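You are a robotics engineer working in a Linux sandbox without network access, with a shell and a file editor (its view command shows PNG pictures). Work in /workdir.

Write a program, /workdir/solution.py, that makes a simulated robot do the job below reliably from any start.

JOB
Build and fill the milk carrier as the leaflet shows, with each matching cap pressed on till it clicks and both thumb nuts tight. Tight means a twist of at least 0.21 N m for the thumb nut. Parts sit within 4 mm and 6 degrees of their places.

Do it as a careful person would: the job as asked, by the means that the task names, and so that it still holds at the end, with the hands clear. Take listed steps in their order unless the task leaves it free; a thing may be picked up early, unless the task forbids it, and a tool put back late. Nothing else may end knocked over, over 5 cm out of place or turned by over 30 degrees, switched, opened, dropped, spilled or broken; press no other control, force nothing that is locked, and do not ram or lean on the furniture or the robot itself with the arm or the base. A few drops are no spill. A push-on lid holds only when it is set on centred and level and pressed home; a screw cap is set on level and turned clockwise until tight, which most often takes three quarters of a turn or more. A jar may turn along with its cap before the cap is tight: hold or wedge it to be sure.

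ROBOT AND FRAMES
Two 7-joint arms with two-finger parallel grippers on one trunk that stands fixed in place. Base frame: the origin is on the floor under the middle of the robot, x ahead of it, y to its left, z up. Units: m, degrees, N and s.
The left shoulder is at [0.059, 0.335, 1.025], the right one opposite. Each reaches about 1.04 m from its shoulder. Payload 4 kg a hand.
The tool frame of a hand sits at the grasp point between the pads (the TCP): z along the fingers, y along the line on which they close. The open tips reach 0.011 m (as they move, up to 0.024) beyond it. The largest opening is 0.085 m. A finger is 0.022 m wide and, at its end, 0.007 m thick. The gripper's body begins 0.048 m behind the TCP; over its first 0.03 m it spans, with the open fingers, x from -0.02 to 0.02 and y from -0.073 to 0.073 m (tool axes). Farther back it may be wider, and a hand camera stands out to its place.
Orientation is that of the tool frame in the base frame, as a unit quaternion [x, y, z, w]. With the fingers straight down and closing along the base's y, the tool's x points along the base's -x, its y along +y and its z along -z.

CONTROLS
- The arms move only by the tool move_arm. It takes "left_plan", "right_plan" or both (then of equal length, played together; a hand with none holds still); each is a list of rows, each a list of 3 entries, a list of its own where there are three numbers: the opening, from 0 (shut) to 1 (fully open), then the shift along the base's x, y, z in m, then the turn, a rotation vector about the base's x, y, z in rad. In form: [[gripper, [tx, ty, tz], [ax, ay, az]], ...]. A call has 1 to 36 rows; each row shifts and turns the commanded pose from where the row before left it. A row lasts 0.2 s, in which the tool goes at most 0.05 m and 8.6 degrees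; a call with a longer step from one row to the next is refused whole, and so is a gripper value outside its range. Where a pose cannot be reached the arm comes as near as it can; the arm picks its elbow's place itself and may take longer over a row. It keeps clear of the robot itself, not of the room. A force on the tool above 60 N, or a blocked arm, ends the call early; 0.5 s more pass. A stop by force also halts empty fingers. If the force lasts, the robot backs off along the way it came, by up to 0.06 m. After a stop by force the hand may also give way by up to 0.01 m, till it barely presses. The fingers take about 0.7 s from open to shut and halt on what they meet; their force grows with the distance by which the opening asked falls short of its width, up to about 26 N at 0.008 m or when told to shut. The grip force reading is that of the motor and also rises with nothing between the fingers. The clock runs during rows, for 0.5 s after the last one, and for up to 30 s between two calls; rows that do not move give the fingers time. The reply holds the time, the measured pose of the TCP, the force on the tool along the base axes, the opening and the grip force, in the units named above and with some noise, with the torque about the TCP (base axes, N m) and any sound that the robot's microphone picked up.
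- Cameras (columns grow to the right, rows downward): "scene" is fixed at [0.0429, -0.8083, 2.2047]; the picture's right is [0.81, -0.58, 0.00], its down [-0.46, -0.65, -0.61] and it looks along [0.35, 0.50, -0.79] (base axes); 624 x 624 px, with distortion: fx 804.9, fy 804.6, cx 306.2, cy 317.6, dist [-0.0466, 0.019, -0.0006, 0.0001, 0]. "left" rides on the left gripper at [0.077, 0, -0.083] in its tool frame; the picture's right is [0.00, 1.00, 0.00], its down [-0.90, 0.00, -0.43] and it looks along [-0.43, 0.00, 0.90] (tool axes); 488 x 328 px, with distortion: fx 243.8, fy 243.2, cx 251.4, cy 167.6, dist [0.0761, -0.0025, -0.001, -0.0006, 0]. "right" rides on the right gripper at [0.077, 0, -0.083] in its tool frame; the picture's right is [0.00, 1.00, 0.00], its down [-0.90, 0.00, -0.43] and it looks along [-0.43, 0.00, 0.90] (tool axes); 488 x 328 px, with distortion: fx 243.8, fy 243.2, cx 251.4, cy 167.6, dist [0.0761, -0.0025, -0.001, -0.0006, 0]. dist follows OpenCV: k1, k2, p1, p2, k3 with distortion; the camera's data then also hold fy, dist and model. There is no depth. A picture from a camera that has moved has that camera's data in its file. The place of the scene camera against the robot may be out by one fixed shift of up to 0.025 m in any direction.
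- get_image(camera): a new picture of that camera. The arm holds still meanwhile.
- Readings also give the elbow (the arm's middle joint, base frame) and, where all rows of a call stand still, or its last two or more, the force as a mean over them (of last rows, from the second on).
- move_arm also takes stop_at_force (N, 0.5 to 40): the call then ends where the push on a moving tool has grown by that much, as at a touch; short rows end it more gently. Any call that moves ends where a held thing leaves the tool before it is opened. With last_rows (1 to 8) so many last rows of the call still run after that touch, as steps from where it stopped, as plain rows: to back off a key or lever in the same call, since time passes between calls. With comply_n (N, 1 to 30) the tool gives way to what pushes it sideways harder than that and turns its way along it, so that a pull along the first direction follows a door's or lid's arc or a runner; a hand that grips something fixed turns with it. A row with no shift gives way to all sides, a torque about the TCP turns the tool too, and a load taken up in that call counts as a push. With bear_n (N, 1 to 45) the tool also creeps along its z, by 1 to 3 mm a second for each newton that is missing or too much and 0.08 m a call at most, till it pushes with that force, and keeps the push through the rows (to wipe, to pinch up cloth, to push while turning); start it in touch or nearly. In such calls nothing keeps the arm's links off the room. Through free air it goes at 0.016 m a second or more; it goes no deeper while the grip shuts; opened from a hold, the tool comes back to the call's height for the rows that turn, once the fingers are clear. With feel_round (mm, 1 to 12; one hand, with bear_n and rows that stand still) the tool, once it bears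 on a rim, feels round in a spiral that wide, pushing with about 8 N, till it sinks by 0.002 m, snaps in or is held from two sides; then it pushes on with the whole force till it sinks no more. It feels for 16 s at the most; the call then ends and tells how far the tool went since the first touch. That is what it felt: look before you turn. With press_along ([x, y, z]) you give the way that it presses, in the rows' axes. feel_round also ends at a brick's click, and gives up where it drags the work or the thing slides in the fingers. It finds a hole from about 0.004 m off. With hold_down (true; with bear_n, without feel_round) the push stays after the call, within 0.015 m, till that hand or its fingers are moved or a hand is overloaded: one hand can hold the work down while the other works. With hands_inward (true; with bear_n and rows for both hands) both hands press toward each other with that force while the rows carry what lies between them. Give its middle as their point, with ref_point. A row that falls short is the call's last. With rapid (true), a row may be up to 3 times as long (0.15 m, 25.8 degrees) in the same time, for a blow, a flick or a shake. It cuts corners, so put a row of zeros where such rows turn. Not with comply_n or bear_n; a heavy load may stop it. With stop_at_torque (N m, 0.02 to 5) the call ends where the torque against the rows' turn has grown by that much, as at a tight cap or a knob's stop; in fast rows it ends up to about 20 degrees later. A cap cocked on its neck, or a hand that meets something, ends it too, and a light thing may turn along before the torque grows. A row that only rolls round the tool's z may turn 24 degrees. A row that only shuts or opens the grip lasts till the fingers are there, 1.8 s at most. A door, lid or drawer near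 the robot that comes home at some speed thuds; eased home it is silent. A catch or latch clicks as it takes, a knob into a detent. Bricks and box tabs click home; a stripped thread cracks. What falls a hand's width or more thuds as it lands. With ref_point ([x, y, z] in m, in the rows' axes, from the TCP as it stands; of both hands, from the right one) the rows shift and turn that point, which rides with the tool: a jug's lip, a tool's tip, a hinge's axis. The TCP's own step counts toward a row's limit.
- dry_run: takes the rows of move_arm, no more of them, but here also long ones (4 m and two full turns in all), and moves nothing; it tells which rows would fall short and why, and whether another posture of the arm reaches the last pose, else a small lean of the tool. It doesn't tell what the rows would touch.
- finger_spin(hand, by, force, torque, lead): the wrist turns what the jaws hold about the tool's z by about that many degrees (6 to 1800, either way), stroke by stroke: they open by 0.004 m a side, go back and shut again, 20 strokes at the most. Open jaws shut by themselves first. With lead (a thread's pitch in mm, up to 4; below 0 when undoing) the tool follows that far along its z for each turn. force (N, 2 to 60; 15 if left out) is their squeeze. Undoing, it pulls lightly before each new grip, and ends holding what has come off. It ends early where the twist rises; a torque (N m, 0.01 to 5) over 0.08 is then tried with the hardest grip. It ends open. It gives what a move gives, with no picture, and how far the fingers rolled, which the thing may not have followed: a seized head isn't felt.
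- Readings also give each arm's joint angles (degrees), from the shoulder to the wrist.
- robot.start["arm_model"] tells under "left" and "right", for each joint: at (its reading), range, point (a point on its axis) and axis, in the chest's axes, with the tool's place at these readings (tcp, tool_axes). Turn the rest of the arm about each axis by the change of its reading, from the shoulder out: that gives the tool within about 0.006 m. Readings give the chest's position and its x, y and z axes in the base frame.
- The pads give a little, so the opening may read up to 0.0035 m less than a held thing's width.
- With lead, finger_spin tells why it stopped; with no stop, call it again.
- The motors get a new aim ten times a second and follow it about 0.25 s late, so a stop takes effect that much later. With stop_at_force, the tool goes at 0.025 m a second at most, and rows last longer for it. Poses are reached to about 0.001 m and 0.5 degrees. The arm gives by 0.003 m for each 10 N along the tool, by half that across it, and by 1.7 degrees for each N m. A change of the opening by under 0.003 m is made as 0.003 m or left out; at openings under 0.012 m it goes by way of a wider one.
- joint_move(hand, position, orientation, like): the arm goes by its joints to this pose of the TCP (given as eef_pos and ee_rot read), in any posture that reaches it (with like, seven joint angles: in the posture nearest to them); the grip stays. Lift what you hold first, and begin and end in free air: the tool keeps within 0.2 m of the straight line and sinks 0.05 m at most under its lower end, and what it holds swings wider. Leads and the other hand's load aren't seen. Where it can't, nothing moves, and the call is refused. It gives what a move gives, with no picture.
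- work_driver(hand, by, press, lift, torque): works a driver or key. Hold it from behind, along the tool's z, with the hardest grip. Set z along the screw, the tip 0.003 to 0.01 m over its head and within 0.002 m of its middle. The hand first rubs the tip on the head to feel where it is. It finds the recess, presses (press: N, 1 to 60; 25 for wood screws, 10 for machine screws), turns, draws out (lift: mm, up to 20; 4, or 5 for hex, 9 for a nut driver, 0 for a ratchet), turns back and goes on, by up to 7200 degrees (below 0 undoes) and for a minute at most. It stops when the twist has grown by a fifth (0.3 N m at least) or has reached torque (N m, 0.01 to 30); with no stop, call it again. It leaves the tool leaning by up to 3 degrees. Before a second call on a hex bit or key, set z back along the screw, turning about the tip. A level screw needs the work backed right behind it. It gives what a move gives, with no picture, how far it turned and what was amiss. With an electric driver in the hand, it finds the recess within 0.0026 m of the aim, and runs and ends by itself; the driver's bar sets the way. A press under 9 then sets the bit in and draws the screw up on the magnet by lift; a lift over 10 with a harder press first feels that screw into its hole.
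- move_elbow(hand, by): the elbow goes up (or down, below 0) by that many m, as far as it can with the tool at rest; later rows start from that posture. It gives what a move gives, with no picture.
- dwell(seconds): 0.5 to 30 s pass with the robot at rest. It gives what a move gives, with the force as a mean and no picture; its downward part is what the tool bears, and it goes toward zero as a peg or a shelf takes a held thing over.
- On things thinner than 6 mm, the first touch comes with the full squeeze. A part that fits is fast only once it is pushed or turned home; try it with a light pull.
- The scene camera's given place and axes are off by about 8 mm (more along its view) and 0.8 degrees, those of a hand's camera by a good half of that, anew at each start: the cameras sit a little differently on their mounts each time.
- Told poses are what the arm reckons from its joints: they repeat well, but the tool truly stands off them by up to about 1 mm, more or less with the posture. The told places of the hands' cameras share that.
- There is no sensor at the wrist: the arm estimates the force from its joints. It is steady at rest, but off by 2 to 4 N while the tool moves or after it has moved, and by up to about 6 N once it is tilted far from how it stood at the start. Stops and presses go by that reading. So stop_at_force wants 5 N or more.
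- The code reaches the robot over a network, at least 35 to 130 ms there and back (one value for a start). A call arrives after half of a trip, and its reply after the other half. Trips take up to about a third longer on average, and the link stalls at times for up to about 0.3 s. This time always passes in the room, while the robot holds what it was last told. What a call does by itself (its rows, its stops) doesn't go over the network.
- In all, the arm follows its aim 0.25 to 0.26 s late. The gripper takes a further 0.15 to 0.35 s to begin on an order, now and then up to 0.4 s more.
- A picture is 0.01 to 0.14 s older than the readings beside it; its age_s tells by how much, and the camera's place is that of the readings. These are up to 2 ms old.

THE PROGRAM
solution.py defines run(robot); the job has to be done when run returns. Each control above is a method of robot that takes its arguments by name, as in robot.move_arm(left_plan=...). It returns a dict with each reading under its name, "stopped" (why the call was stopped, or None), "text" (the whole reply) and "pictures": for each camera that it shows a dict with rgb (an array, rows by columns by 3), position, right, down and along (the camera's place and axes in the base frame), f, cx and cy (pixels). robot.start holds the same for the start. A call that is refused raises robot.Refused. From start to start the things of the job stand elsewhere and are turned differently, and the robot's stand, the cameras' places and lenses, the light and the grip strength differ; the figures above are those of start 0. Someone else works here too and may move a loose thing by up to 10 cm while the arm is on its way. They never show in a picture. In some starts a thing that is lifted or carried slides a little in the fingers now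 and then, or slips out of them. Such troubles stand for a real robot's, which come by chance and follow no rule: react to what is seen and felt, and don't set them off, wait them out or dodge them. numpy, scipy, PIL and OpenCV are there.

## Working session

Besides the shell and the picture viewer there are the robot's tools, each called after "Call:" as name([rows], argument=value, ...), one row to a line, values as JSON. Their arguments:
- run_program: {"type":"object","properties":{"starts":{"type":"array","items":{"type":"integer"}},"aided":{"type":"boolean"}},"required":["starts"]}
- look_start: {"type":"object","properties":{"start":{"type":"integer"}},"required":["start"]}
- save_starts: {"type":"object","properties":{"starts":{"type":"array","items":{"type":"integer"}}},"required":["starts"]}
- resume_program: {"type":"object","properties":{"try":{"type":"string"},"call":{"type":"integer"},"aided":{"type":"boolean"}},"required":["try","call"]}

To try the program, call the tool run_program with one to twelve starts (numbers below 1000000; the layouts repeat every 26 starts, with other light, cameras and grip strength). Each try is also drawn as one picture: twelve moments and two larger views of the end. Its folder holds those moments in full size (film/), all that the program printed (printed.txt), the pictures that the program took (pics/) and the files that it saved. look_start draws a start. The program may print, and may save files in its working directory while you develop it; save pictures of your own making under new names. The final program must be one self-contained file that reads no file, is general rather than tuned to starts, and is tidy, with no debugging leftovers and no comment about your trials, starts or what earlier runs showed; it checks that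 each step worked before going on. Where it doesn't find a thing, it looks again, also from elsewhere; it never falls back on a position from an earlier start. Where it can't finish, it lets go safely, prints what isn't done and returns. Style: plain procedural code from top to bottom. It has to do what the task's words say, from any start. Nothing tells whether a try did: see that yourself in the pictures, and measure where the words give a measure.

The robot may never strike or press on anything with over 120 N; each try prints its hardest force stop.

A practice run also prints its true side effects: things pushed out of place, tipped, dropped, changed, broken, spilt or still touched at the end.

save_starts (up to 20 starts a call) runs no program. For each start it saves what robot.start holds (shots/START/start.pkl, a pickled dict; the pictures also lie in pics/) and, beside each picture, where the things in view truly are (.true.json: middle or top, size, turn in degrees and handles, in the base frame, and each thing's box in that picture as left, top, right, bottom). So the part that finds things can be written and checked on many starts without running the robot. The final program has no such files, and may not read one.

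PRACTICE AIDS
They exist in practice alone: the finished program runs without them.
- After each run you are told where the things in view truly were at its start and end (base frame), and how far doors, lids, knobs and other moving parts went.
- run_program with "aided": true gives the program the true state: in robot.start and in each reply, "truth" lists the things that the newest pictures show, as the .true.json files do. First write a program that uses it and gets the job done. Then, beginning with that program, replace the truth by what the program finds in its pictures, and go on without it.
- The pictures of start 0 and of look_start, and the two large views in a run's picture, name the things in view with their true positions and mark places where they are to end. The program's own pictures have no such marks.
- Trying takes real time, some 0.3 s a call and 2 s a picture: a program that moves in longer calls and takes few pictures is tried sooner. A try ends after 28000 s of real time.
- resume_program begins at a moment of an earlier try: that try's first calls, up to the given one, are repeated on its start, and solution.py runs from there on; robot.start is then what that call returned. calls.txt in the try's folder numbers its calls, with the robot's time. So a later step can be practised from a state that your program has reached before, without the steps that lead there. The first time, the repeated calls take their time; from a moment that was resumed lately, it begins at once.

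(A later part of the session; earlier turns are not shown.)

```bash
cd /workdir; sed -n 150,244p src/b_models.py; sed -n 240,275p src/d_plan.py; cat dev/off.py; cat dev/hooks.py | head -120
```

```text
                         (-GREY, [(-0.015, -0.1 * k) for k in range(1, 9)], 0)), symmetry=2 * np.pi),
    "leaflet": kind([SHEET @ box(0, 0.004, -0.21, 0.21, 0, 0.3)],
                    [prism([(0, 0.21), (0, -0.21), (0.001, -0.21), (0.001, 0.21)], 0, 0.001, ends=(1,), sides=False, shortest=0.1, spacing=0.008)],
                    probes((WHITE, [(0.007, 0.05 * k) for k in (0, -4, -3, -2, -1, 1, 2, 3, 4)], 0.012),
                           (GREY, [(-0.012, 0.05 * k) for k in range(-4, 5)], 0),
                           (WHITE, [(0.03, -0.203), (0.03, 0.203)], 0.052), (GREY, [(0.02, -0.225), (0.02, 0.225)], 0.035)),
                    symmetry=2 * np.pi),
    "pads": pad_strips(),
    "end board": end_board(),
    "long divider": board(0.171, 0.012, 0.06, [(x - 0.0035, x + 0.0035, 0.06, 0.03) for x in (-0.018, 0.018)], (0.013, 0.023)),
    "side board": board(0.171, 0.008, 0.07),
    "short divider": board(0.128, 0.006, 0.06, [(-0.0065, 0.0065, 0, 0.03)]),
    "block": kind([box(-0.026, 0.026, -0.0115, 0.0115, 0, 0.098), box(-0.006, 0.006, -0.006, 0.006, 0.098, 0.104)],
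                  [prism(circle(0.004, count=16) + np.repeat(oblong(0.0228, 0.0087), 4, 0), 0.001, 0.099, ends=()),
                   prism(oblong(0.0267, 0.0126, corner=0.003), 0.001, 0.099, sides=False, spacing=0.002, shortest=0.01), ring(0.0085, 0.104, 20)],
                  probes((BLUE, np.vstack([[0, 0], oblong(0.02, 0.007)]), 0.04), (BLUE, oblong(0.02, 0.007), 0.099), (WHITE, [(0, 0)], 0.104),
                         (-BLUE, oblong(0.036, 0.022, corner=0.015), 0.11)), symmetry=np.pi),
    "bottle": kind(cylinder(0.027, 0, 0.1) + cylinder(0.022, 0.1, 0.116) + cylinder(0.0165, 0.116, 0.14),
                   [ring(0.0166, 0.1396, 36), prism(circle(0.0271), 0.043, 0.084, spacing=0.006), prism(circle(0.0268), 0.001, 0.04, ends=(0,), sides=False)],
                   probes((PAINT, [(0.026, 0), (0.023, -0.013), (0.023, 0.013)], 0.052), (PAINT, [(0.026, 0), (0.017, -0.019), (0.017, 0.019)], 0.075),
                          (-PAINT, [(0.027, 0)], 0.015), (-PAINT, [(0.025, 0), (0, -0.034), (0, 0.034)], 0.1),
                          (WHITE | GREY, circle(0.012, count=6), 0.14), (WHITE, circle(0.012, count=6), 0.14))),
    "cap": disc(0.02, PAINT, cylinder(0.02, 0, 0.016), [prism(circle(0.02), 0, 0.016), bore(0.0175, 0, 0.014, 24)[::2]]),
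    "nut": disc(0.014, colours("yellow", "cream"), cylinder(0.014, 0.006, 0.016) + cylinder(0.007, 0, 0.006),
                [prism(circle(0.014), 0.006, 0.016), prism(circle(0.007, count=16), 0, 0.006, ends=(0,)), bore(0.0035, 0, 0.016)]),
    "bar": kind([box(-0.12, 0.12, -0.0085, 0.0085, 0, 0.016)],
                [prism(oblong(0.12, 0.0085), 0, 0.016)] + [bore(0.004, 0, 0.016, 16) + np.eye(14)[0] * x for x in (-ROD, ROD)],
                probes((colours("brown"), [(0.023 * k, 0) for k in (0, -5, -4, -3, -2, -1, 1, 2, 3, 4, 5)], 0.014),
                       (colours("dull"), [(x, y) for x in (-0.09, 0, 0.09) for y in (-0.022, 0.022)], 0.008),
                       (colours("dull"), [(-0.132, 0), (0.132, 0)], 0.008)), symmetry=np.pi),
}
# For each part, colours (below zero: ones that must not show) and points at its skin that have them. The lettering tells which way up a side board is.
DYES = {"end board": [(-GREY, patch((-0.06, 0, 0.06), (0.01, 0.04, 0.08), 0.005) + patch((0,), (0.115, 0.15), 0.005))],
        "long divider": [(-GREY, patch((-0.08, -0.04, 0, 0.04, 0.08), (0.005, 0.055), 0.005))],
        "side board": [(OLIVE, patch((-0.08, -0.04, 0, 0.04, 0.08), (0.005, 0.065), 0.003)), (-OLIVE, patch(np.arange(-5.5, 6) / 100, (0.029,), 0.004))],
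        "short divider": [(-GREY, patch((-0.058, -0.02, 0.02, 0.058), (0.005, 0.055), 0.002))],
        "bar": [(-GREY, patch(np.linspace(-0.115, 0.115, 9), (0.003, 0.013), 0.005))],
        "block": [(BLUE, patch((-0.022, 0.022), (0.004, 0.035, 0.065, 0.096), 0.009)), (-BLUE, patch((-0.004, 0.004), (0.102,), 0.004))],
        "bottle": [(PAINT, [(x, y, z) for x, y in circle(0.026, count=12) for z in (0.048, 0.079)])],
        "cap": [(PAINT, [(x, y, z) for x, y in circle(0.017, count=8) for z in (0.003, 0.013)])],
        "nut": [(colours("yellow", "cream", "brass"), [(x, y, z) for x, y in circle(0.0115, count=8) for z in (0.008, 0.014)])]}
# The boards in the rack: name, kind and the place of each one's foot.
RACK = [("short divider 1", "short divider", -0.068, 0.005), ("short divider 2", "short divider", -0.036, 0.005),
        ("long divider", "long divider", 0.0, 0.005), ("side board 1", "side board", 0.036, 0.005),
        ("side board 2", "side board", 0.07, 0.005), ("end board 1", "end board", 0.11, 0.018), ("end board 2", "end board", 0.158, 0.018)]
PLAIN = ("long divider", "side board", "short divider", "bar")
LOOSE = {"block": 2, "bottle": 4, "bar": 1, "cap": 4, "nut": 2}


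def add_thing(name, of_kind, where, on=None):
    THINGS[name] = {"kind": of_kind, "at": where, "on": on, "doubts": 0}


def named(of_kind):
    return sorted(name for name, thing in THINGS.items() if thing["kind"] == of_kind)


def members(name):
    """A thing and the parts that it carries, as the rack and the floor do."""
    return [name] + [part for part, thing in THINGS.items() if thing["on"] == name]


def loose_things():
    held = [hand["holds"] for hand in HANDS.values()]
    return [name for name, thing in THINGS.items() if thing["kind"] in LOOSE and not thing["on"] and name not in held]


def is_astray(name):
    """Whether a part is neither in the rack or the carrier nor upright on the table."""
    where = THINGS[name]["at"]
    return not THINGS[name]["on"] and (where[2, 2] < 0.998 or where[2, 3] > model_of(name)["height"] + 0.003)


def from_edge(points):
    """How far points lie inside the table's two open edges."""
    local = placed(np.linalg.inv(THINGS["table"]["at"]), points)
    return np.minimum(local[..., 0], TABLE_WIDTH + local[..., 1])


def set_frame(name, where):
    shift = where @ np.linalg.inv(THINGS[name]["at"])
    for part in members(name):
        THINGS[part]["at"] = shift @ THINGS[part]["at"]


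def model_of(name):
    return KINDS[THINGS[name]["kind"]]


def boxes_of(names):
    return np.concatenate([NOTHING] + [THINGS[name]["at"] @ model_of(name)["boxes"] for name in names])


def boxes_but(*names):
    return boxes_of([name for name in THINGS if name not in names])

def grasps(of_kind, where, fixed, holds, sides):
    """The grips by which these hands can take a thing there or leave it there, best first; with no place given, all of them."""
    found = []
    for side, hold in itertools.product(sides, holds):
        grips, costs = grips_of(hold)
        grips = turns_of(of_kind)[:, None] @ grips
        ease = np.zeros(grips.shape[:2]) if where is None else rate(side, hold, np.array([where, frame(z=hold.lift) @ where]) @ grips[:, :, None], 0, fixed)
        found += [{"merit": ease[i, j] - costs[j], "side": side, "hold": hold, "grip": grips[i, j]} for i, j in np.argwhere(np.isfinite(ease))]
    return sorted(found, key=lambda grasp: -grasp["merit"])


def swept_by(grasp):
    """The boxes that a hand fills as it comes wide open to a thing in the other hand, shuts on it and leaves it, in the thing's frame."""
    shut, wide = hand_boxes(grasp["hold"].width), hand_boxes(opened_for(grasp["hold"]))
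    return grasp["grip"] @ np.concatenate([shut, wide, frame(z=-HOVER / 2) @ wide, frame(z=-HOVER) @ wide])


def opened_for(hold):
    return min(hold.width + 0.02, WIDEST)


def meeting_costs(frames, giver, taker, start):
    """How awkward and how hazardous it is to pass a thing at each of the frames; infinite where the arms can't."""
    wrists = {grasp["side"]: backed(frames @ grasp["grip"], WRIST)[:, :3, 3] for grasp in (giver, taker)}
    good = ((wrists["left"] - wrists["right"])[:, 1] > 0.28) & (np.minimum(*wrists.values()) > [0.25, -9, TABLE + 0.06]).all(1)
    costs = hazard(frames[:, :3, 3], 2 * (frames[:, 2, 3] - TABLE))
    for grasp, first, weight in ((giver, pose_of(giver["side"], start @ giver["grip"]), 10), (taker, parking(taker["side"]), 3)):
        poses, drawn = (poses_of(grasp["side"], backed(frames @ grasp["grip"], distance)) for distance in (0, HOVER))
        inside = np.minimum(reach(grasp["side"], poses), reach(grasp["side"], drawn))
        good &= inside > 0.025
        costs += weight * np.linalg.norm((poses - first) * [1, 1, 1, 0.15, 0.15, 0.15], axis=1) - 60 * np.minimum(inside, 0.06)
    return np.where(good, costs, np.inf)


def meeting_place(giver, taker, start, fixed):
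import sys,os;sys.path.insert(0,'/workdir/dev');os.chdir('/tmp')
exec(open('/workdir/dev/head.py').read())
from mont import mont
class R0: start={}
def ck(run,n): restore(R0,f'/workdir/runs/{run}/ck/{n}.pkl')
def loadv(run,n):
    v,c=pickle.load(open(f'/workdir/runs/{run}/v/{n}.pkl','rb'));v['image']=v['image'].astype(np.float32);THINGS.clear();THINGS.update(c['things']);HANDS.update({s:dict(h,hold=h.get('hold') and Hold(*h['hold'])) for s,h in c['hands'].items()});STATE.update(c['state']);STATE['reply']={};return v
def top(extra=(),s=900):
    T=np.linalg.inv(THINGS['table']['at']);im=np.full((int(.62*s),int(1.2*s),3),60,np.uint8)
    def draw(B,col):
        for b in B:
            c=(T@b@np.array(list(itertools.product((-1,1),(-1,1),(-1,1),(1,)))).T).T
            cv2.polylines(im,[cv2.convexHull(np.c_[-c[:,1]*s+20,(.6-c[:,0])*s].astype(np.int32))],True,col,1)
    for n,t in THINGS.items(): draw(boxes_of([n])[:4] if t['kind'] in LOOSE else boxes_of([n]),{'red':(0,0,255),'green':(0,255,0)}.get(t.get('paint'),(255,255,255)))
    for B,col in extra: draw(B,col)
    return im
def fix_old():
    for t in THINGS.values(): t.setdefault('on','floor' if t.get('seated') else None);t.setdefault('doubts',0)
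_lv=loadv
def loadv(run,n): v=_lv(run,n);fix_old();return v
_ck=ck
def ck(run,n): _ck(run,n);fix_old()
# development hooks, exec'd after src in the same namespace
import time,pickle,os,sys,traceback
np.set_printoptions(precision=4,suppress=True,linewidth=200)
LOG=open('log.txt','w',buffering=1)
MINWALL=[9];CALLS=[0];PICS=[0];VIEWS=[]
def log(*a): print(f"[{CALLS[0]} t{STATE['reply'].get('clock',0):.0f} p{PICS[0]}]",*a,file=LOG)
def r3(x,n=1): return np.round(np.asarray(x,float),n).tolist()
def fr(f): return f"{r3(f[:3,3]*1000)} rot{r3(Rotation.from_matrix(f[:3,:3]).as_rotvec()/DEG)}"
class Spy:
    def __init__(s,r): s._r=r;s.start=r.start;s.Refused=r.Refused
    def __getattr__(s,n):
        f=getattr(s._r,n)
        def g(**k):
            try: rep=f(**k)
            except s.Refused as e: log('REFUSED',n,str(e)[:300]);print('REF',n,CALLS[0]);raise
            CALLS[0]+=1;CPU[n]=CPU.get(n,0)+1
            if n=='get_image': PICS[0]+=1
            elif n=='dry_run': pass
            else:
                opts={a:(r3(b,0) if a=='like' else b) for a,b in k.items() if 'plan' not in a and a not in ('position','orientation')};sides=[h for h in SIDES if h+'_plan' in k or k.get('hand')==h]
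                extra={a:b for a,b in rep.items() if not a.startswith(('left','right','chest')) and a not in('text','pictures','truth','clock','stopped')}
                for h in sides:
                    w=''
                    if 'table' in THINGS: w=-placed(np.linalg.inv(THINGS['table']['at']),rep[h+'_elbow'])[1];MINWALL[0]=min(MINWALL[0],w);w=f"wall {w:.2f}"
                    print(f"   [{CALLS[0]} t{rep['clock']:.0f}] {n} {h} {len(k.get(h+'_plan',[]))} {opts} pos{r3(np.array(rep[h+'_eef_pos'])*1000)} F{r3(rep[h+'_ft_force'])} op{rep[h+'_opening']*1000:.1f} j{[round(a) for a in rep[h+'_joint angles']]} ez{rep[h+'_elbow'][2]:.2f} {w} {(rep['stopped'] or '')[:75]} {({a:b for a,b in extra.items() if not a.startswith('stopped')}) or ''}",file=LOG)
            if 'truth' in rep: STATE['truth']=rep['truth']
            return rep
        return g
def overlay(v,names=None,z=2):
    im=cv2.resize(np.clip(v['image'][:,:,::-1]*1.2,0,255).astype(np.uint8),None,fx=z,fy=z,interpolation=cv2.INTER_CUBIC)
    for n in names or THINGS:
        s=trace(v,n,0.001)
        if not s: continue
        pl,w=peaks(s,np.zeros(len(s['pixels'])),1.5)
        for p,a,b in zip(s['pixels'],pl,w):
            cv2.circle(im,tuple((((p+.5)*z-.5)*16).astype(int).tolist()),14,(0,255,0) if b>.3 and abs(a)<.8 else (255,0,255),-1,cv2.LINE_AA,4)
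    return im
def state(full=False):
    import copy
    return copy.deepcopy({'things':THINGS,'hands':{s:dict(h,hold=h['hold'] and tuple(h['hold'])) for s,h in HANDS.items()},'state':{k:v for k,v in STATE.items() if k not in('robot','reply') and (full or k!='survey')},'calls':CALLS[0],'pics':PICS[0]})
def checkpoint(tag=''):
    os.makedirs('ck',exist_ok=True);pickle.dump(state(True),open(f'ck/{CALLS[0]}.pkl','wb'));log('CHECKPOINT',CALLS[0],tag)
def restore(robot,path):
    c=pickle.load(open(path,'rb'));STATE.clear();STATE.update(c['state'],robot=robot,reply=robot.start);THINGS.clear();THINGS.update(c['things']);HANDS.update({s:dict(h,hold=h.get('hold') and Hold(*h['hold'])) for s,h in c['hands'].items()});CALLS[0]=c['calls'];PICS[0]=c['pics'];STATE.setdefault('misses',0);[t.setdefault('doubts',0) for t in THINGS.values()]
_snap=snap
def snap(camera):
    v=_snap(camera);v['n']=PICS[0];os.makedirs('v',exist_ok=True)
    pickle.dump((dict(v,image=v['image'].astype(np.uint8)),state()),open(f"v/{PICS[0]}.pkl",'wb'));return v
def wrap(name,before=None,after=None):
    if name not in globals(): return
    f=globals()[name]
    def g(*a,**k):
        c=before(*a,**k) if before else None;t=time.process_time()
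        r=f(*a,**k)
        if after: after(r,c,time.process_time()-t,*a,**k)
        return r
    globals()[name]=g
def _al(r,c,t,name,views,span,*a,**k):
    if a and len(a[0])==1: return
    if name!='trial' and len(views)<4 and STATE.get('ceiling')==CRUISE: log('align',name,[v.get('n') for v in views],span,'share %.2f'%r[0],'sig',r3(r[1]*1000,2),'d',fr(np.linalg.inv(c)@THINGS[name]['at']))
wrap('align',lambda name,*a,**k:THINGS[name]['at'].copy(),_al)
wrap('search',None,lambda r,c,t,k,n,*a,**kw:log('search',k,n,[r3(w[:2,3]*1000,0) for w in r],'%.1fs'%t))
wrap('plan',None,lambda r,c,t,n,*a,**kw:CPU.update(plan=CPU.get('plan',0)+t))
STATE.setdefault('misses',0)
CPU={}
wrap('take',lambda n,r:log('TAKE',n,r['side'],round(r['merit']*1000,1),'grip',fr(r['grip']),'to',fr(r['way'][-1]) if 'way' in r else 'pass'),lambda r,*a:log('took',r))
wrap('set_aside',lambda n,*a,**k:log('SET ASIDE',n),lambda *a,**k:checkpoint_here('aside'))
wrap('find_again',lambda n,*a:log('FIND AGAIN',n))
wrap('shift_floor',lambda g:log('SLIDE',fr(g)))
wrap('route',None,lambda r,c,t,*a:log('route %.1fs'%t) if t>1.5 else 0)
wrap('calibrate',None,lambda r,c,t,*a:log('mounts',[r3(HANDS[s]['mount']*1000) for s in SIDES]))
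def truth_errors():
    out=[]
    for t in STATE.get('truth',STATE['robot'].start.get('truth',[])):
        for key,k in (('floor','floor'),('end b','end board'),('side b','side board'),('long','long divider'),('short','short divider'),('block','block'),('bottle','bottle'),('bar','bar'),('nut','nut')):
            if key in t['name']:
                c=[(placed(T['at'],[0,0.003 if k=='end board' else 0,0])[:2]-t['centre'][:2])*1000 for T in THINGS.values() if T['kind']==k]
                out.append(round(float(min(np.linalg.norm(c,axis=1))),1) if c else None)
    return out

def checkpoint_here(tag=''):
    take_reply(STATE['robot'].dwell(seconds=0.5));checkpoint(tag)
def guarded(f,*a):
    try: f(*a);return True
    except Exception:
        print('CRASH',traceback.format_exc()[-80:]);open("trace.txt","a").write(traceback.format_exc())
        try: checkpoint_here('failed');snap('scene')
        except Exception: pass
wrap('seat_part',lambda k,s,*a:log('SEAT',k,fr(s)),lambda r,c,t,k,*a:checkpoint_here('seated '+k))
wrap('lower',None,lambda r,c,t,side,seat,*a:log('part',fr(np.linalg.inv(seat)@held_at(side))))
wrap('steer',None,lambda r,c,t,side,w:log('steered',fr(np.linalg.inv(w)@held_at(side))))

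def _ll(r,c,t,side,view,ground=None):
    d=np.linalg.inv(c)@HANDS[side]['grip']
    if np.abs(d-np.eye(4)).max()>1e-6: log('SLID',HANDS[side]['holds'],fr(d),'grounded' if ground else '')
wrap('look_at_load',lambda side,*a:HANDS[side]['grip'].copy(),_ll)

def _rec(name,side):
    log('DROPPED',name,fr(THINGS[name]['at']),'floor',fr(THINGS['floor']['at']),STATE['reply'].get('heard'));print('DROP',name,CALLS[0],'z',round((THINGS[name]['at'][2,3]-TABLE)*1000));checkpoint_here('dropped');snap('scene')
wrap('recover',_rec)
wrap('withdraw',lambda *a:(log('WITHDRAW'),print('WD',CALLS[0])))
wrap('find_again',lambda n,*a:print('FA',n,CALLS[0]))
MERIT=[0]
wrap('likeliest',None,lambda r,*a:MERIT.__setitem__(0,r[1]))
def _lf(r,c,t,n,m,rad):
    r=r>FAINT;log('LOOKED',n,r,'merit %.2f'%MERIT[0],fr(THINGS[n]['at']),'views',c+1,PICS[0],'%.0fs'%t);pickle.dump((n,c+1,PICS[0],m,None),open(f'set{c+1}.pkl','wb'))
    at=THINGS[n]['at'];print('LF',n,CALLS[0],'%.2f'%MERIT[0],f"tilt{np.degrees(np.arccos(np.clip(at[2,2],-1,1))):.0f} z{(lowest_of(boxes_of([n]))-TABLE)*1000:.0f}" if r else 'none')
wrap('look_for',lambda *a:PICS[0],_lf)
wrap('hand_over',lambda n,t:log('HAND OVER',n,t['side'],'at',fr(t['meeting']),'grip',fr(t['grip'])),lambda r,c,t,n,*a:(log('handed',r),print('HO',r,CALLS[0])))
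wrap('plan_aside',None,lambda r,c,t,n,*a:log('plan aside',n,[g['side'] for g in r[0]],'%.0fs'%t))
wrap('close_on',None,lambda r,*a:r or print('MISS',CALLS[0]))
def crashlog(name):
    f=globals()[name]
    def g(*a):
        try: return f(*a)
        except Trouble: raise
        except Exception as e:
            if type(e).__name__!='Enough': print('CRASH',CALLS[0],repr(e)[:90]);open('trace.txt','a').write(traceback.format_exc());checkpoint('crash')
            raise
    globals()[name]=g
```

```bash
cd /workdir; cat src/e_look.py
```

```text
# ---------------------------------------------------------------- going places and looking

def is_held(side):
    return -0.005 < reading(side, "opening") - HANDS[side]["hold"].width < 0.008 and reading(side, "opening") > 0.002


def check_held(side):
    name = HANDS[side]["holds"]
    if name and not is_held(side):
        HANDS[side]["holds"] = None
        raise Dropped(name, side)


def comfort(side, angles):
    """How far each posture keeps the elbow from the wall, the joints from their ends and from lining up, and the elbow from lying far over."""
    _, points, axes = linkage(side, angles)
    sizes, over = np.abs(angles), np.abs(np.arcsin(axes[:, 3, 2])) / DEG
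    margins = np.column_stack([[158, 120, 158, 180, 158, 114, 160] - sizes, sizes[:, 1] - 5, sizes[:, 5] - 8 - 0.8 * over, 46 - over])
    return np.minimum(-placed(np.linalg.inv(STATE["wall"]), points[:, 3])[:, 1] - 0.11, 0.2 * DEG * margins.min(1))


def swing_elbow(side, postures):
    """Go through the postures with the tool at rest. Returns whether the arm did."""
    robot, where = STATE["robot"], frame_of(HANDS[side]["aim"])
    pose = {"position": where[:3, 3].tolist(), "orientation": Rotation.from_matrix(where[:3, :3]).as_quat().tolist()}
    try:
        return not any(take_reply(robot.joint_move(hand=side, like=like, **pose))["stopped"] for like in postures.tolist())
    except robot.Refused:
        return False


def mind_elbow(side, path):
    """Swing the elbow round if the path would else lead the arm into an awkward posture. Returns how many steps the arm can then go."""
    swings = [np.tile(reading(side, "joint angles"), (2, 1))]
    for _ in range(12):
        swings.append(stepped(side, swings[-1], tool(side), np.array([-10, 10]) * DEG))
    postures = [np.concatenate(swings)]
    for goal in frames_of(path[:60]):
        postures.append(stepped(side, postures[-1], goal))
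    ease = np.minimum(comfort(side, np.concatenate(postures)), 0.03).reshape(len(postures), -1, 2)
    worst, barred = np.minimum.accumulate(ease[1:]), np.minimum.accumulate(ease[0]) < min(ease[0, 0, 0], 0) - 0.002
    merit = np.average(worst, 0, 0.93 ** np.arange(len(worst))) - 0.0005 * np.arange(13)[:, None] - barred
    far, way = np.unravel_index(np.argmax(merit), merit.shape) if worst[-1, 0, 0] < 0 else (0, 0)
    if not swing_elbow(side, np.array(swings)[1:far + 1, way]):
        far = 0
        if worst[0, 0, 0] < min(ease[0, 0, 0], -0.035):
            raise Blocked(f"no room for the {side} elbow")
    return int(np.clip(np.sum(worst[:, far, way] > min(ease[0, far, way], 0) - 0.006), 1, 12 if worst[-1, far, way] < 0.03 else 36))


def follow(side, path):
    """Go along the path, stretch by stretch. Returns why the arm was stopped, or None."""
    stopped = None
    while len(path) and not stopped:
        count = mind_elbow(side, path)
        check_held(side)
        stopped, path = play({side: np.vstack([HANDS[side]["aim"], path[:count]])}), path[count:]
    check_held(side)
    return stopped


def path_to(side, goal):
    """The steps to a pose: brisk ones for an empty hand, short ones for a loaded hand, so that a thing that slips isn't flung."""
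    hand = HANDS[side]
    if not hand["holds"]:
        return between([hand["aim"], *np.repeat(route(side, goal), 2, axis=0)])
    corners = low_route(side, goal) if gone([hand["aim"], goal] * (1 - UP))[-1] > 0.04 else None
    return evenly(np.array([hand["aim"], *route(side, goal)]) if corners is None else corners, 0.016)


def go(side, goal, opening=None):
    """Travel to a pose through free air."""
    if opening is not None:
        HANDS[side]["opening"] = opening
    for _ in range(3):
        stopped = follow(side, path_to(side, goal))
        if not stopped:
            if not HANDS[side]["holds"]:
                HANDS[side]["aim"] = goal + 0.3 * (pose_of(side, tool(side), goal[3]) - goal)
            return
        move(side, within_reach(side, HANDS[side]["aim"] + 0.02 * UP), step=0.01)
    raise Blocked(f"the {side} arm was held up: {stopped}")


def choose_parking(table):
    """Let the arms wait well apart, the left one as near the wall as is safe."""
    spare = -placed(np.linalg.inv(table), HANDS["left"]["shoulder"])[1] - 0.21
    HANDS["left"]["heading"] = yaw_of(table) + np.clip(spare / 0.41, -12 * DEG, 20 * DEG)
    HANDS["right"]["heading"] = yaw_of(table) - 20 * DEG


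def park(side):
    if np.abs(HANDS[side]["aim"] - parking(side)).max() > 0.02:
        go(side, parking(side))


def travel(side, goal, opening=None):
    park(other(side))
    go(side, goal, opening)


def viewpoint(side, target, distance, heading, roll, lean, above):
    """The pose nearest to the wanted one from which a hand's camera has the target so far above its middle, and how far off it is."""
    options = np.array(list(itertools.product(np.arange(0, 0.2, 0.025), np.array([0, -30, 30, -60, 60]) * DEG,
                                              np.array([0, -45, 45, -90, 90]) * DEG, np.arange(-30, 41, 5) * DEG)))
    frames = frames_at(Rotation.from_euler("ZYZ", [heading, -lean, roll] + options[:, [1, 3, 2]] * [1, -1, 1])) @ DOWN
    eyes = target - (distance + options[:, :1]) * (frames[:, :3, :3] @ CAMERA_AXES @ [0, -np.sin(above), np.cos(above)])
    frames[:, :3, 3] = eyes - frames[:, :3, :3] @ CAMERA_AT
    poses, costs = poses_of(side, frames), np.abs(options) @ [6, 1, 1, 1.5]
    outline, fixed = outline_of(side), boxes_but(HANDS[side]["holds"])
    good = (reach(side, poses) > 0.004) & (lowest(poses, outline) > STATE["ceiling"]) & (np.linalg.norm((poses - parking(other(side)))[:, :2], axis=1) > 0.22)
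    for i in sorted(np.flatnonzero(good), key=costs.__getitem__)[:300]:
        if room(poses[i], outline, fixed)[0] > 0.025:
            return poses[i], costs[i]
    return None, np.inf


def watch(target, distance, heading=None, roll=0.0, lean=26 * DEG, sides=None, above=0.0):
    """A list with a view of the target from the hand that does it best; empty if none can."""
    options = []
    for side in sides or STATE["sides"]:
        pose, cost = viewpoint(side, target, distance, azimuth(side, target) if heading is None else heading, roll, lean, above)
        options.append((cost + np.linalg.norm(target - HANDS[side]["shoulder"]), side, pose))
    _, side, pose = min(options, key=lambda option: option[0])
    if pose is None:
        return []
    try:
        travel(side, pose, None if HANDS[side]["holds"] else 0.0)
    except Blocked:
        return []
    return [snap(side)]


def look_around(target, distance):
    """Views of the target from five sides, clear of the fingers."""
    side = by_distance(target, STATE["sides"])[0]
    return [view for heading, lean in np.array([(0, 14), (90, -17), (0, 43), (-90, -17), (0, -15)]) * DEG
            for view in watch(target, distance, azimuth(side, target) + heading, lean=lean, above=12 * DEG)]


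def look_over_table(roll):
    return [view for y, x in itertools.product((-0.12, -0.4, -0.7, -0.95), (0.12, 0.35))
            for view in watch(placed(THINGS["table"]["at"], [x, y, 0]), 0.4, roll=roll)]


def by_distance(point, sides=SIDES):
    return sorted(sides, key=lambda side: np.linalg.norm(point[:3] - HANDS[side]["shoulder"]))


def learn_grey(views):
    for side in {view["camera"] for view in views}:
        STATE[side + " grey"] = table_grey([view for view in views if view["camera"] == side])
    for view in views:
        view.pop("colours", None)


def scene_middle():
    """The frame on the table at which the scene camera is aimed, with x away from the robot."""
    scene = STATE["robot"].start["pictures"]["scene"]
    position, along = np.array(scene["position"]), np.array(scene["along"])
    middle = position + along * (TABLE - position[2]) / along[2]
    return frame(*middle, np.arctan2(middle[1], middle[0]))


def floor_merit(view, where):
    """How well the edges of the carrier's floor fit near a frame, and that place. The camera's mount isn't known yet, so the height is left free."""
    add_thing("floor", "floor", where)
    align("floor", [view], 0.012)
    where = THINGS["floor"]["at"]
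    share = align("floor", [view], 0.012, np.insert(on_table("floor"), 2, UP, 0))[0]
    del THINGS["floor"]
    return share, where


def find_floor():
    """Look where the scene camera is aimed, and then around there, until the carrier's floor shows beyond doubt."""
    ahead, views, most, best = scene_middle(), [], 1.3, None
    for x, y, roll in ((0, 0, 0), (-0.05, 0, 60), (0, 0, -60), (-0.08, -0.15, 0), (-0.08, 0.1, 0), (0.1, 0, 0), (0, -0.3, 0)):
        target = placed(ahead, [x, y, 0])
        for view in watch(target, 0.45, roll=roll * DEG, sides=by_distance(target)[:1], above=12 * DEG):
            views.append(view)
            for where, score in itertools.islice(candidates("floor", [view], target, 0.4, 0.01), 6):
                share, where = floor_merit(view, where)
                if score + share > most:
                    most, best = score + share, where
        if most > 1.65:
            break
    if best is None:
        raise Trouble("the carrier's floor was not found")
    add_thing("floor", "floor", best @ frame(yaw=np.pi * (np.cos(yaw_of(best) - yaw_of(ahead)) < 0)))
    return views


def find_fixed(of_kind, views, middle, radius, **options):
    """Find a large thing, with more views of where it should be if these don't show it."""
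    for distance, roll in ((0.45, 0), (0.5, 40 * DEG), (0.5, -40 * DEG), (None, None)):
        found = search(of_kind, 1, views, middle, radius, span=0.012, least=0.85, **options)
        if found:
            return add_thing(of_kind, of_kind, found[0])
        views += watch(middle, distance, roll=roll) if distance else []
    raise Trouble(f"the {of_kind} was not found")


def find_loose(views):
    """Add the loose things that are still missing and that the views show. Returns whether all are known."""
    middle = placed(THINGS["table"]["at"], [0.25, -0.55, 0])
    for of_kind, count in LOOSE.items():
        missing = [name for name in (f"{of_kind} {k + 1}" for k in range(count)) if name not in THINGS]
        for name, where in zip(missing, search(of_kind, len(missing), views, middle, 0.62, least=1.35) if missing else []):
            add_thing(name, of_kind, where)
            if of_kind in ("bottle", "cap"):
                paint = THINGS[name]["paint"] = paint_of(name, views)
                if not paint or sum(THINGS[each]["paint"] == paint for each in named(of_kind)) > 2:
                    del THINGS[name]
    return sum(thing["kind"] in LOOSE for thing in THINGS.values()) == sum(LOOSE.values())


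def complete(views):
    """Look over the table from more sides until all the loose things are known."""
    for roll in (50 * DEG, -50 * DEG, None):
        if find_loose(views):
            return
        views += look_over_table(roll) if roll else []
    raise Trouble("some of the parts were not found")


def survey():
    """Find the floor, the rack and the furniture, and learn how the hands' cameras sit. Until it is seen, the wall is taken to be near."""
    THINGS.clear()
    STATE.update(ceiling=TABLE + 0.25, sides=SIDES, wall=frame(*HANDS["left"]["shoulder"], yaw_of(scene_middle())) @ frame(y=0.15))
    for side in SIDES:
        HANDS[side]["mount"] = np.zeros(6)
        move(side, np.array([*HANDS[side]["aim"][:2], 1.04, *HANDS[side]["aim"][3:]]), parking(side), opening=0.0)
    views = find_floor()
    middle = THINGS["floor"]["at"][:3, 3]
    add_thing("table", "table", frame(*middle[:2], TABLE, yaw_of(STATE["wall"])) @ frame(-0.2, 0.5))
    STATE["sides"] = [side for side in SIDES if np.linalg.norm(middle - HANDS[side]["shoulder"]) < 0.92] or by_distance(middle)[:1]
    for side, (roll, lean) in itertools.product(STATE["sides"], ((-80, 15), (0, 26), (80, 15))):
        views += watch(middle, 0.36, roll=roll * DEG, lean=lean * DEG, sides=[side])
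    views = [view for view in views if view["camera"] in STATE["sides"]]
    learn_grey(views)
    calibrate(views)
    if align("floor", views, 0.003)[0] < 0.65:
        raise Trouble("the views of the carrier's floor don't agree")
    find_fixed("rack", views, middle, 0.45, step=0.008)
    for name, of_kind, y, z in RACK:
        add_thing(name, of_kind, THINGS["rack"]["at"] @ frame(0, y, z), "rack")
    away = THINGS["rack"]["at"][:3, 3] - middle
    ahead = frame(*middle[:2], TABLE, np.arctan2(-away[0], away[1]))
    for y in (0.12, 0.36):
        views += watch(placed(ahead, [-0.1, y, 0]), 0.45, yaw_of(ahead))
    find_fixed("table", views, placed(ahead, [-0.22, 0.58, 0]), 0.25, step=0.012, yaws=yaw_of(ahead) + np.arange(-24, 25, 1.5) * DEG)
    table = STATE["wall"] = THINGS["table"]["at"]
    choose_parking(table)
    for x, y, lean in ((0.14, -0.12, 26), (0.3, -0.15, 35), (0.3, -0.5, 35), (0.1, -0.6, 26), (0.3, -0.85, 35), (0.1, -0.9, 26)):
        views += watch(placed(table, [x, y, 0]), 0.45, yaw_of(table), lean=lean * DEG)
    learn_grey(views)
    find_fixed("leaflet", views, placed(ahead, [0.22, 0, 0]), 0.25, step=0.008, yaws=yaw_of(table) + np.arange(-30, 31, 2) * DEG)
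    if align("rack", views, 0.003)[0] < 0.6 and not search_edges("rack", views, 0.05, 5 * DEG):
        raise Trouble("the boards were not found in the rack")
    STATE.update(ceiling=CRUISE, survey=views)
    complete(views)


def has_left(name, views):
    """Whether the views show neither a loose thing's colour nor its edges at its place."""
    model, where = model_of(name), THINGS[name]["at"]
    hits, shown = probe(views, [cover_map(view, movables([name])) for view in views], model["probes"][model["probes"][:, 3] == model["probes"][0, 3]],
                        np.array([[*where[:3, 3], yaw_of(where)]]), not model["symmetry"])
    return np.mean(shown > 0) > 0.75 and hits.sum() < 0.3 * shown.sum() and not locate(name, views, (0.004,))


def search_colours(name, views, radius):
    """Look for a loose thing on the table around its last place. Returns whether it was found."""
    thing = THINGS.pop(name)
    for where in search(thing["kind"], 2, views, thing["at"][:3, 3], radius, least=1.35):
        THINGS[name] = dict(thing, at=where)
        if "paint" not in thing or paint_of(name, views) == thing["paint"]:
            return True
    THINGS[name] = thing
    return False


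def check_rack(views, lost):
    """See whether a lost part has pushed the rack or knocked the boards in it."""
    thing = THINGS.pop(lost)
    if not locate("rack", views):
        search_edges("rack", views, 0.08, 25 * DEG)
    THINGS[lost] = thing
    find_leans(views, lost)


def look_for(name, middle, radius):
    """Look at a place from all sides for a part that may lie any way, and at what it may have pushed. Returns how well it shows there."""
    of_kind = THINGS[name]["kind"]
    STATE["ceiling"] = CRUISE + 0.06 * (of_kind == "end board")
    views = look_around(middle, 0.24 if of_kind in ("cap", "nut") else 0.3)
    STATE["ceiling"] = CRUISE
    if len(views) < 2:
        return 0.0
    if clear_of(middle[None], boxes_of(["rack"]))[0] < 0.2:
        check_rack(views, name)
    merit = examine(name, views, middle, radius)
    for each in set(neighbours(name, 0.02)) - set(members("rack")) if merit > FAINT else ():
        locate(each, views)
    return merit


def neighbours(name, distance):
    """The parts near a thing that are not yet in the carrier."""
    return [each for each, thing in THINGS.items() if each != name and thing["kind"] in SEATS and thing["on"] != "floor"
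            and gaps(boxes_of([name])[None], boxes_of([each]), distance)[0] < distance]


def middle_of(name):
    return (THINGS[name]["at"] @ heart_of(name))[:3, 3]


def places_to_look(name):
    """Where a lost part may be, and how far around: below its last place, then wherever its colour shows on the table."""
    below, views = (middle_of(name) + [*middle_of(name)[:2], TABLE]) / 2, []
    yield below, 0.16
    for roll in (0, 60 * DEG):
        views += look_over_table(roll)
        for place in coloured_patches(name, views, below):
            yield place, 0.1


def find_fallen(name):
    """Find a part however it lies. If it is off the middle of the views, it is looked at once more. A faint likeness counts only if no clear one shows."""
    THINGS[name]["doubts"] += 1
    most, best = FAINT, None
    for middle, radius in places_to_look(name):
        merit = look_for(name, middle, radius)
        if merit > FAINT and (merit < CLEAR or np.linalg.norm(middle_of(name) - middle) > 0.07):
            merit = look_for(name, middle_of(name), 0.08)
        if merit > most:
            most, best = merit, THINGS[name]["at"]
        if most > CLEAR:
            break
    if best is None:
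        raise Trouble(f"the {THINGS[name]['kind']} was not found again")
    THINGS[name]["at"] = best


def find_again(name):
    """Look for a thing that isn't where it was. A loose one that stood upright has most likely been moved a little."""
    middle, views, thing = np.array([*THINGS[name]["at"][:2, 3], TABLE]), [], THINGS[name]
    if name == "floor":
        for rolls, radius, turn in (((0,), 0.03, 15), ((60, -60), 0.12, 35)):
            views = [view for roll in rolls for view in watch(middle, 0.42, roll=roll * DEG)]
            if search_edges(name, views, radius, turn * DEG):
                return
        raise Trouble("the carrier was not found again")
    for roll in (0, 60) if thing["kind"] in LOOSE and not thing["doubts"] and not is_astray(name) else ():
        views += watch(middle, 0.31, roll=roll * DEG)
        if search_colours(name, views, 0.15):
            THINGS[name]["doubts"] = 1
            return
    find_fallen(name)


def refresh(views):
    """Find the loose things again that the views show to have left their places. Returns whether there were any."""
    before = {name: THINGS[name]["at"] for name in loose_things()}
    gone = [name for name in before if has_left(name, views)]
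    for name in gone:
        find_again(name)
    return any(np.linalg.norm((THINGS[name]["at"] - before[name])[:3, 3]) > 0.005 for name in gone)


def locate(name, views, spans=(0.003, 0.012)):
    """Take a thing's exact place from the views. Returns whether they show it there."""
    before = THINGS[name]["at"]
    for span in spans:
        if align(name, views, span)[0] > 0.5:
            return True
        set_frame(name, before)
    return False
```

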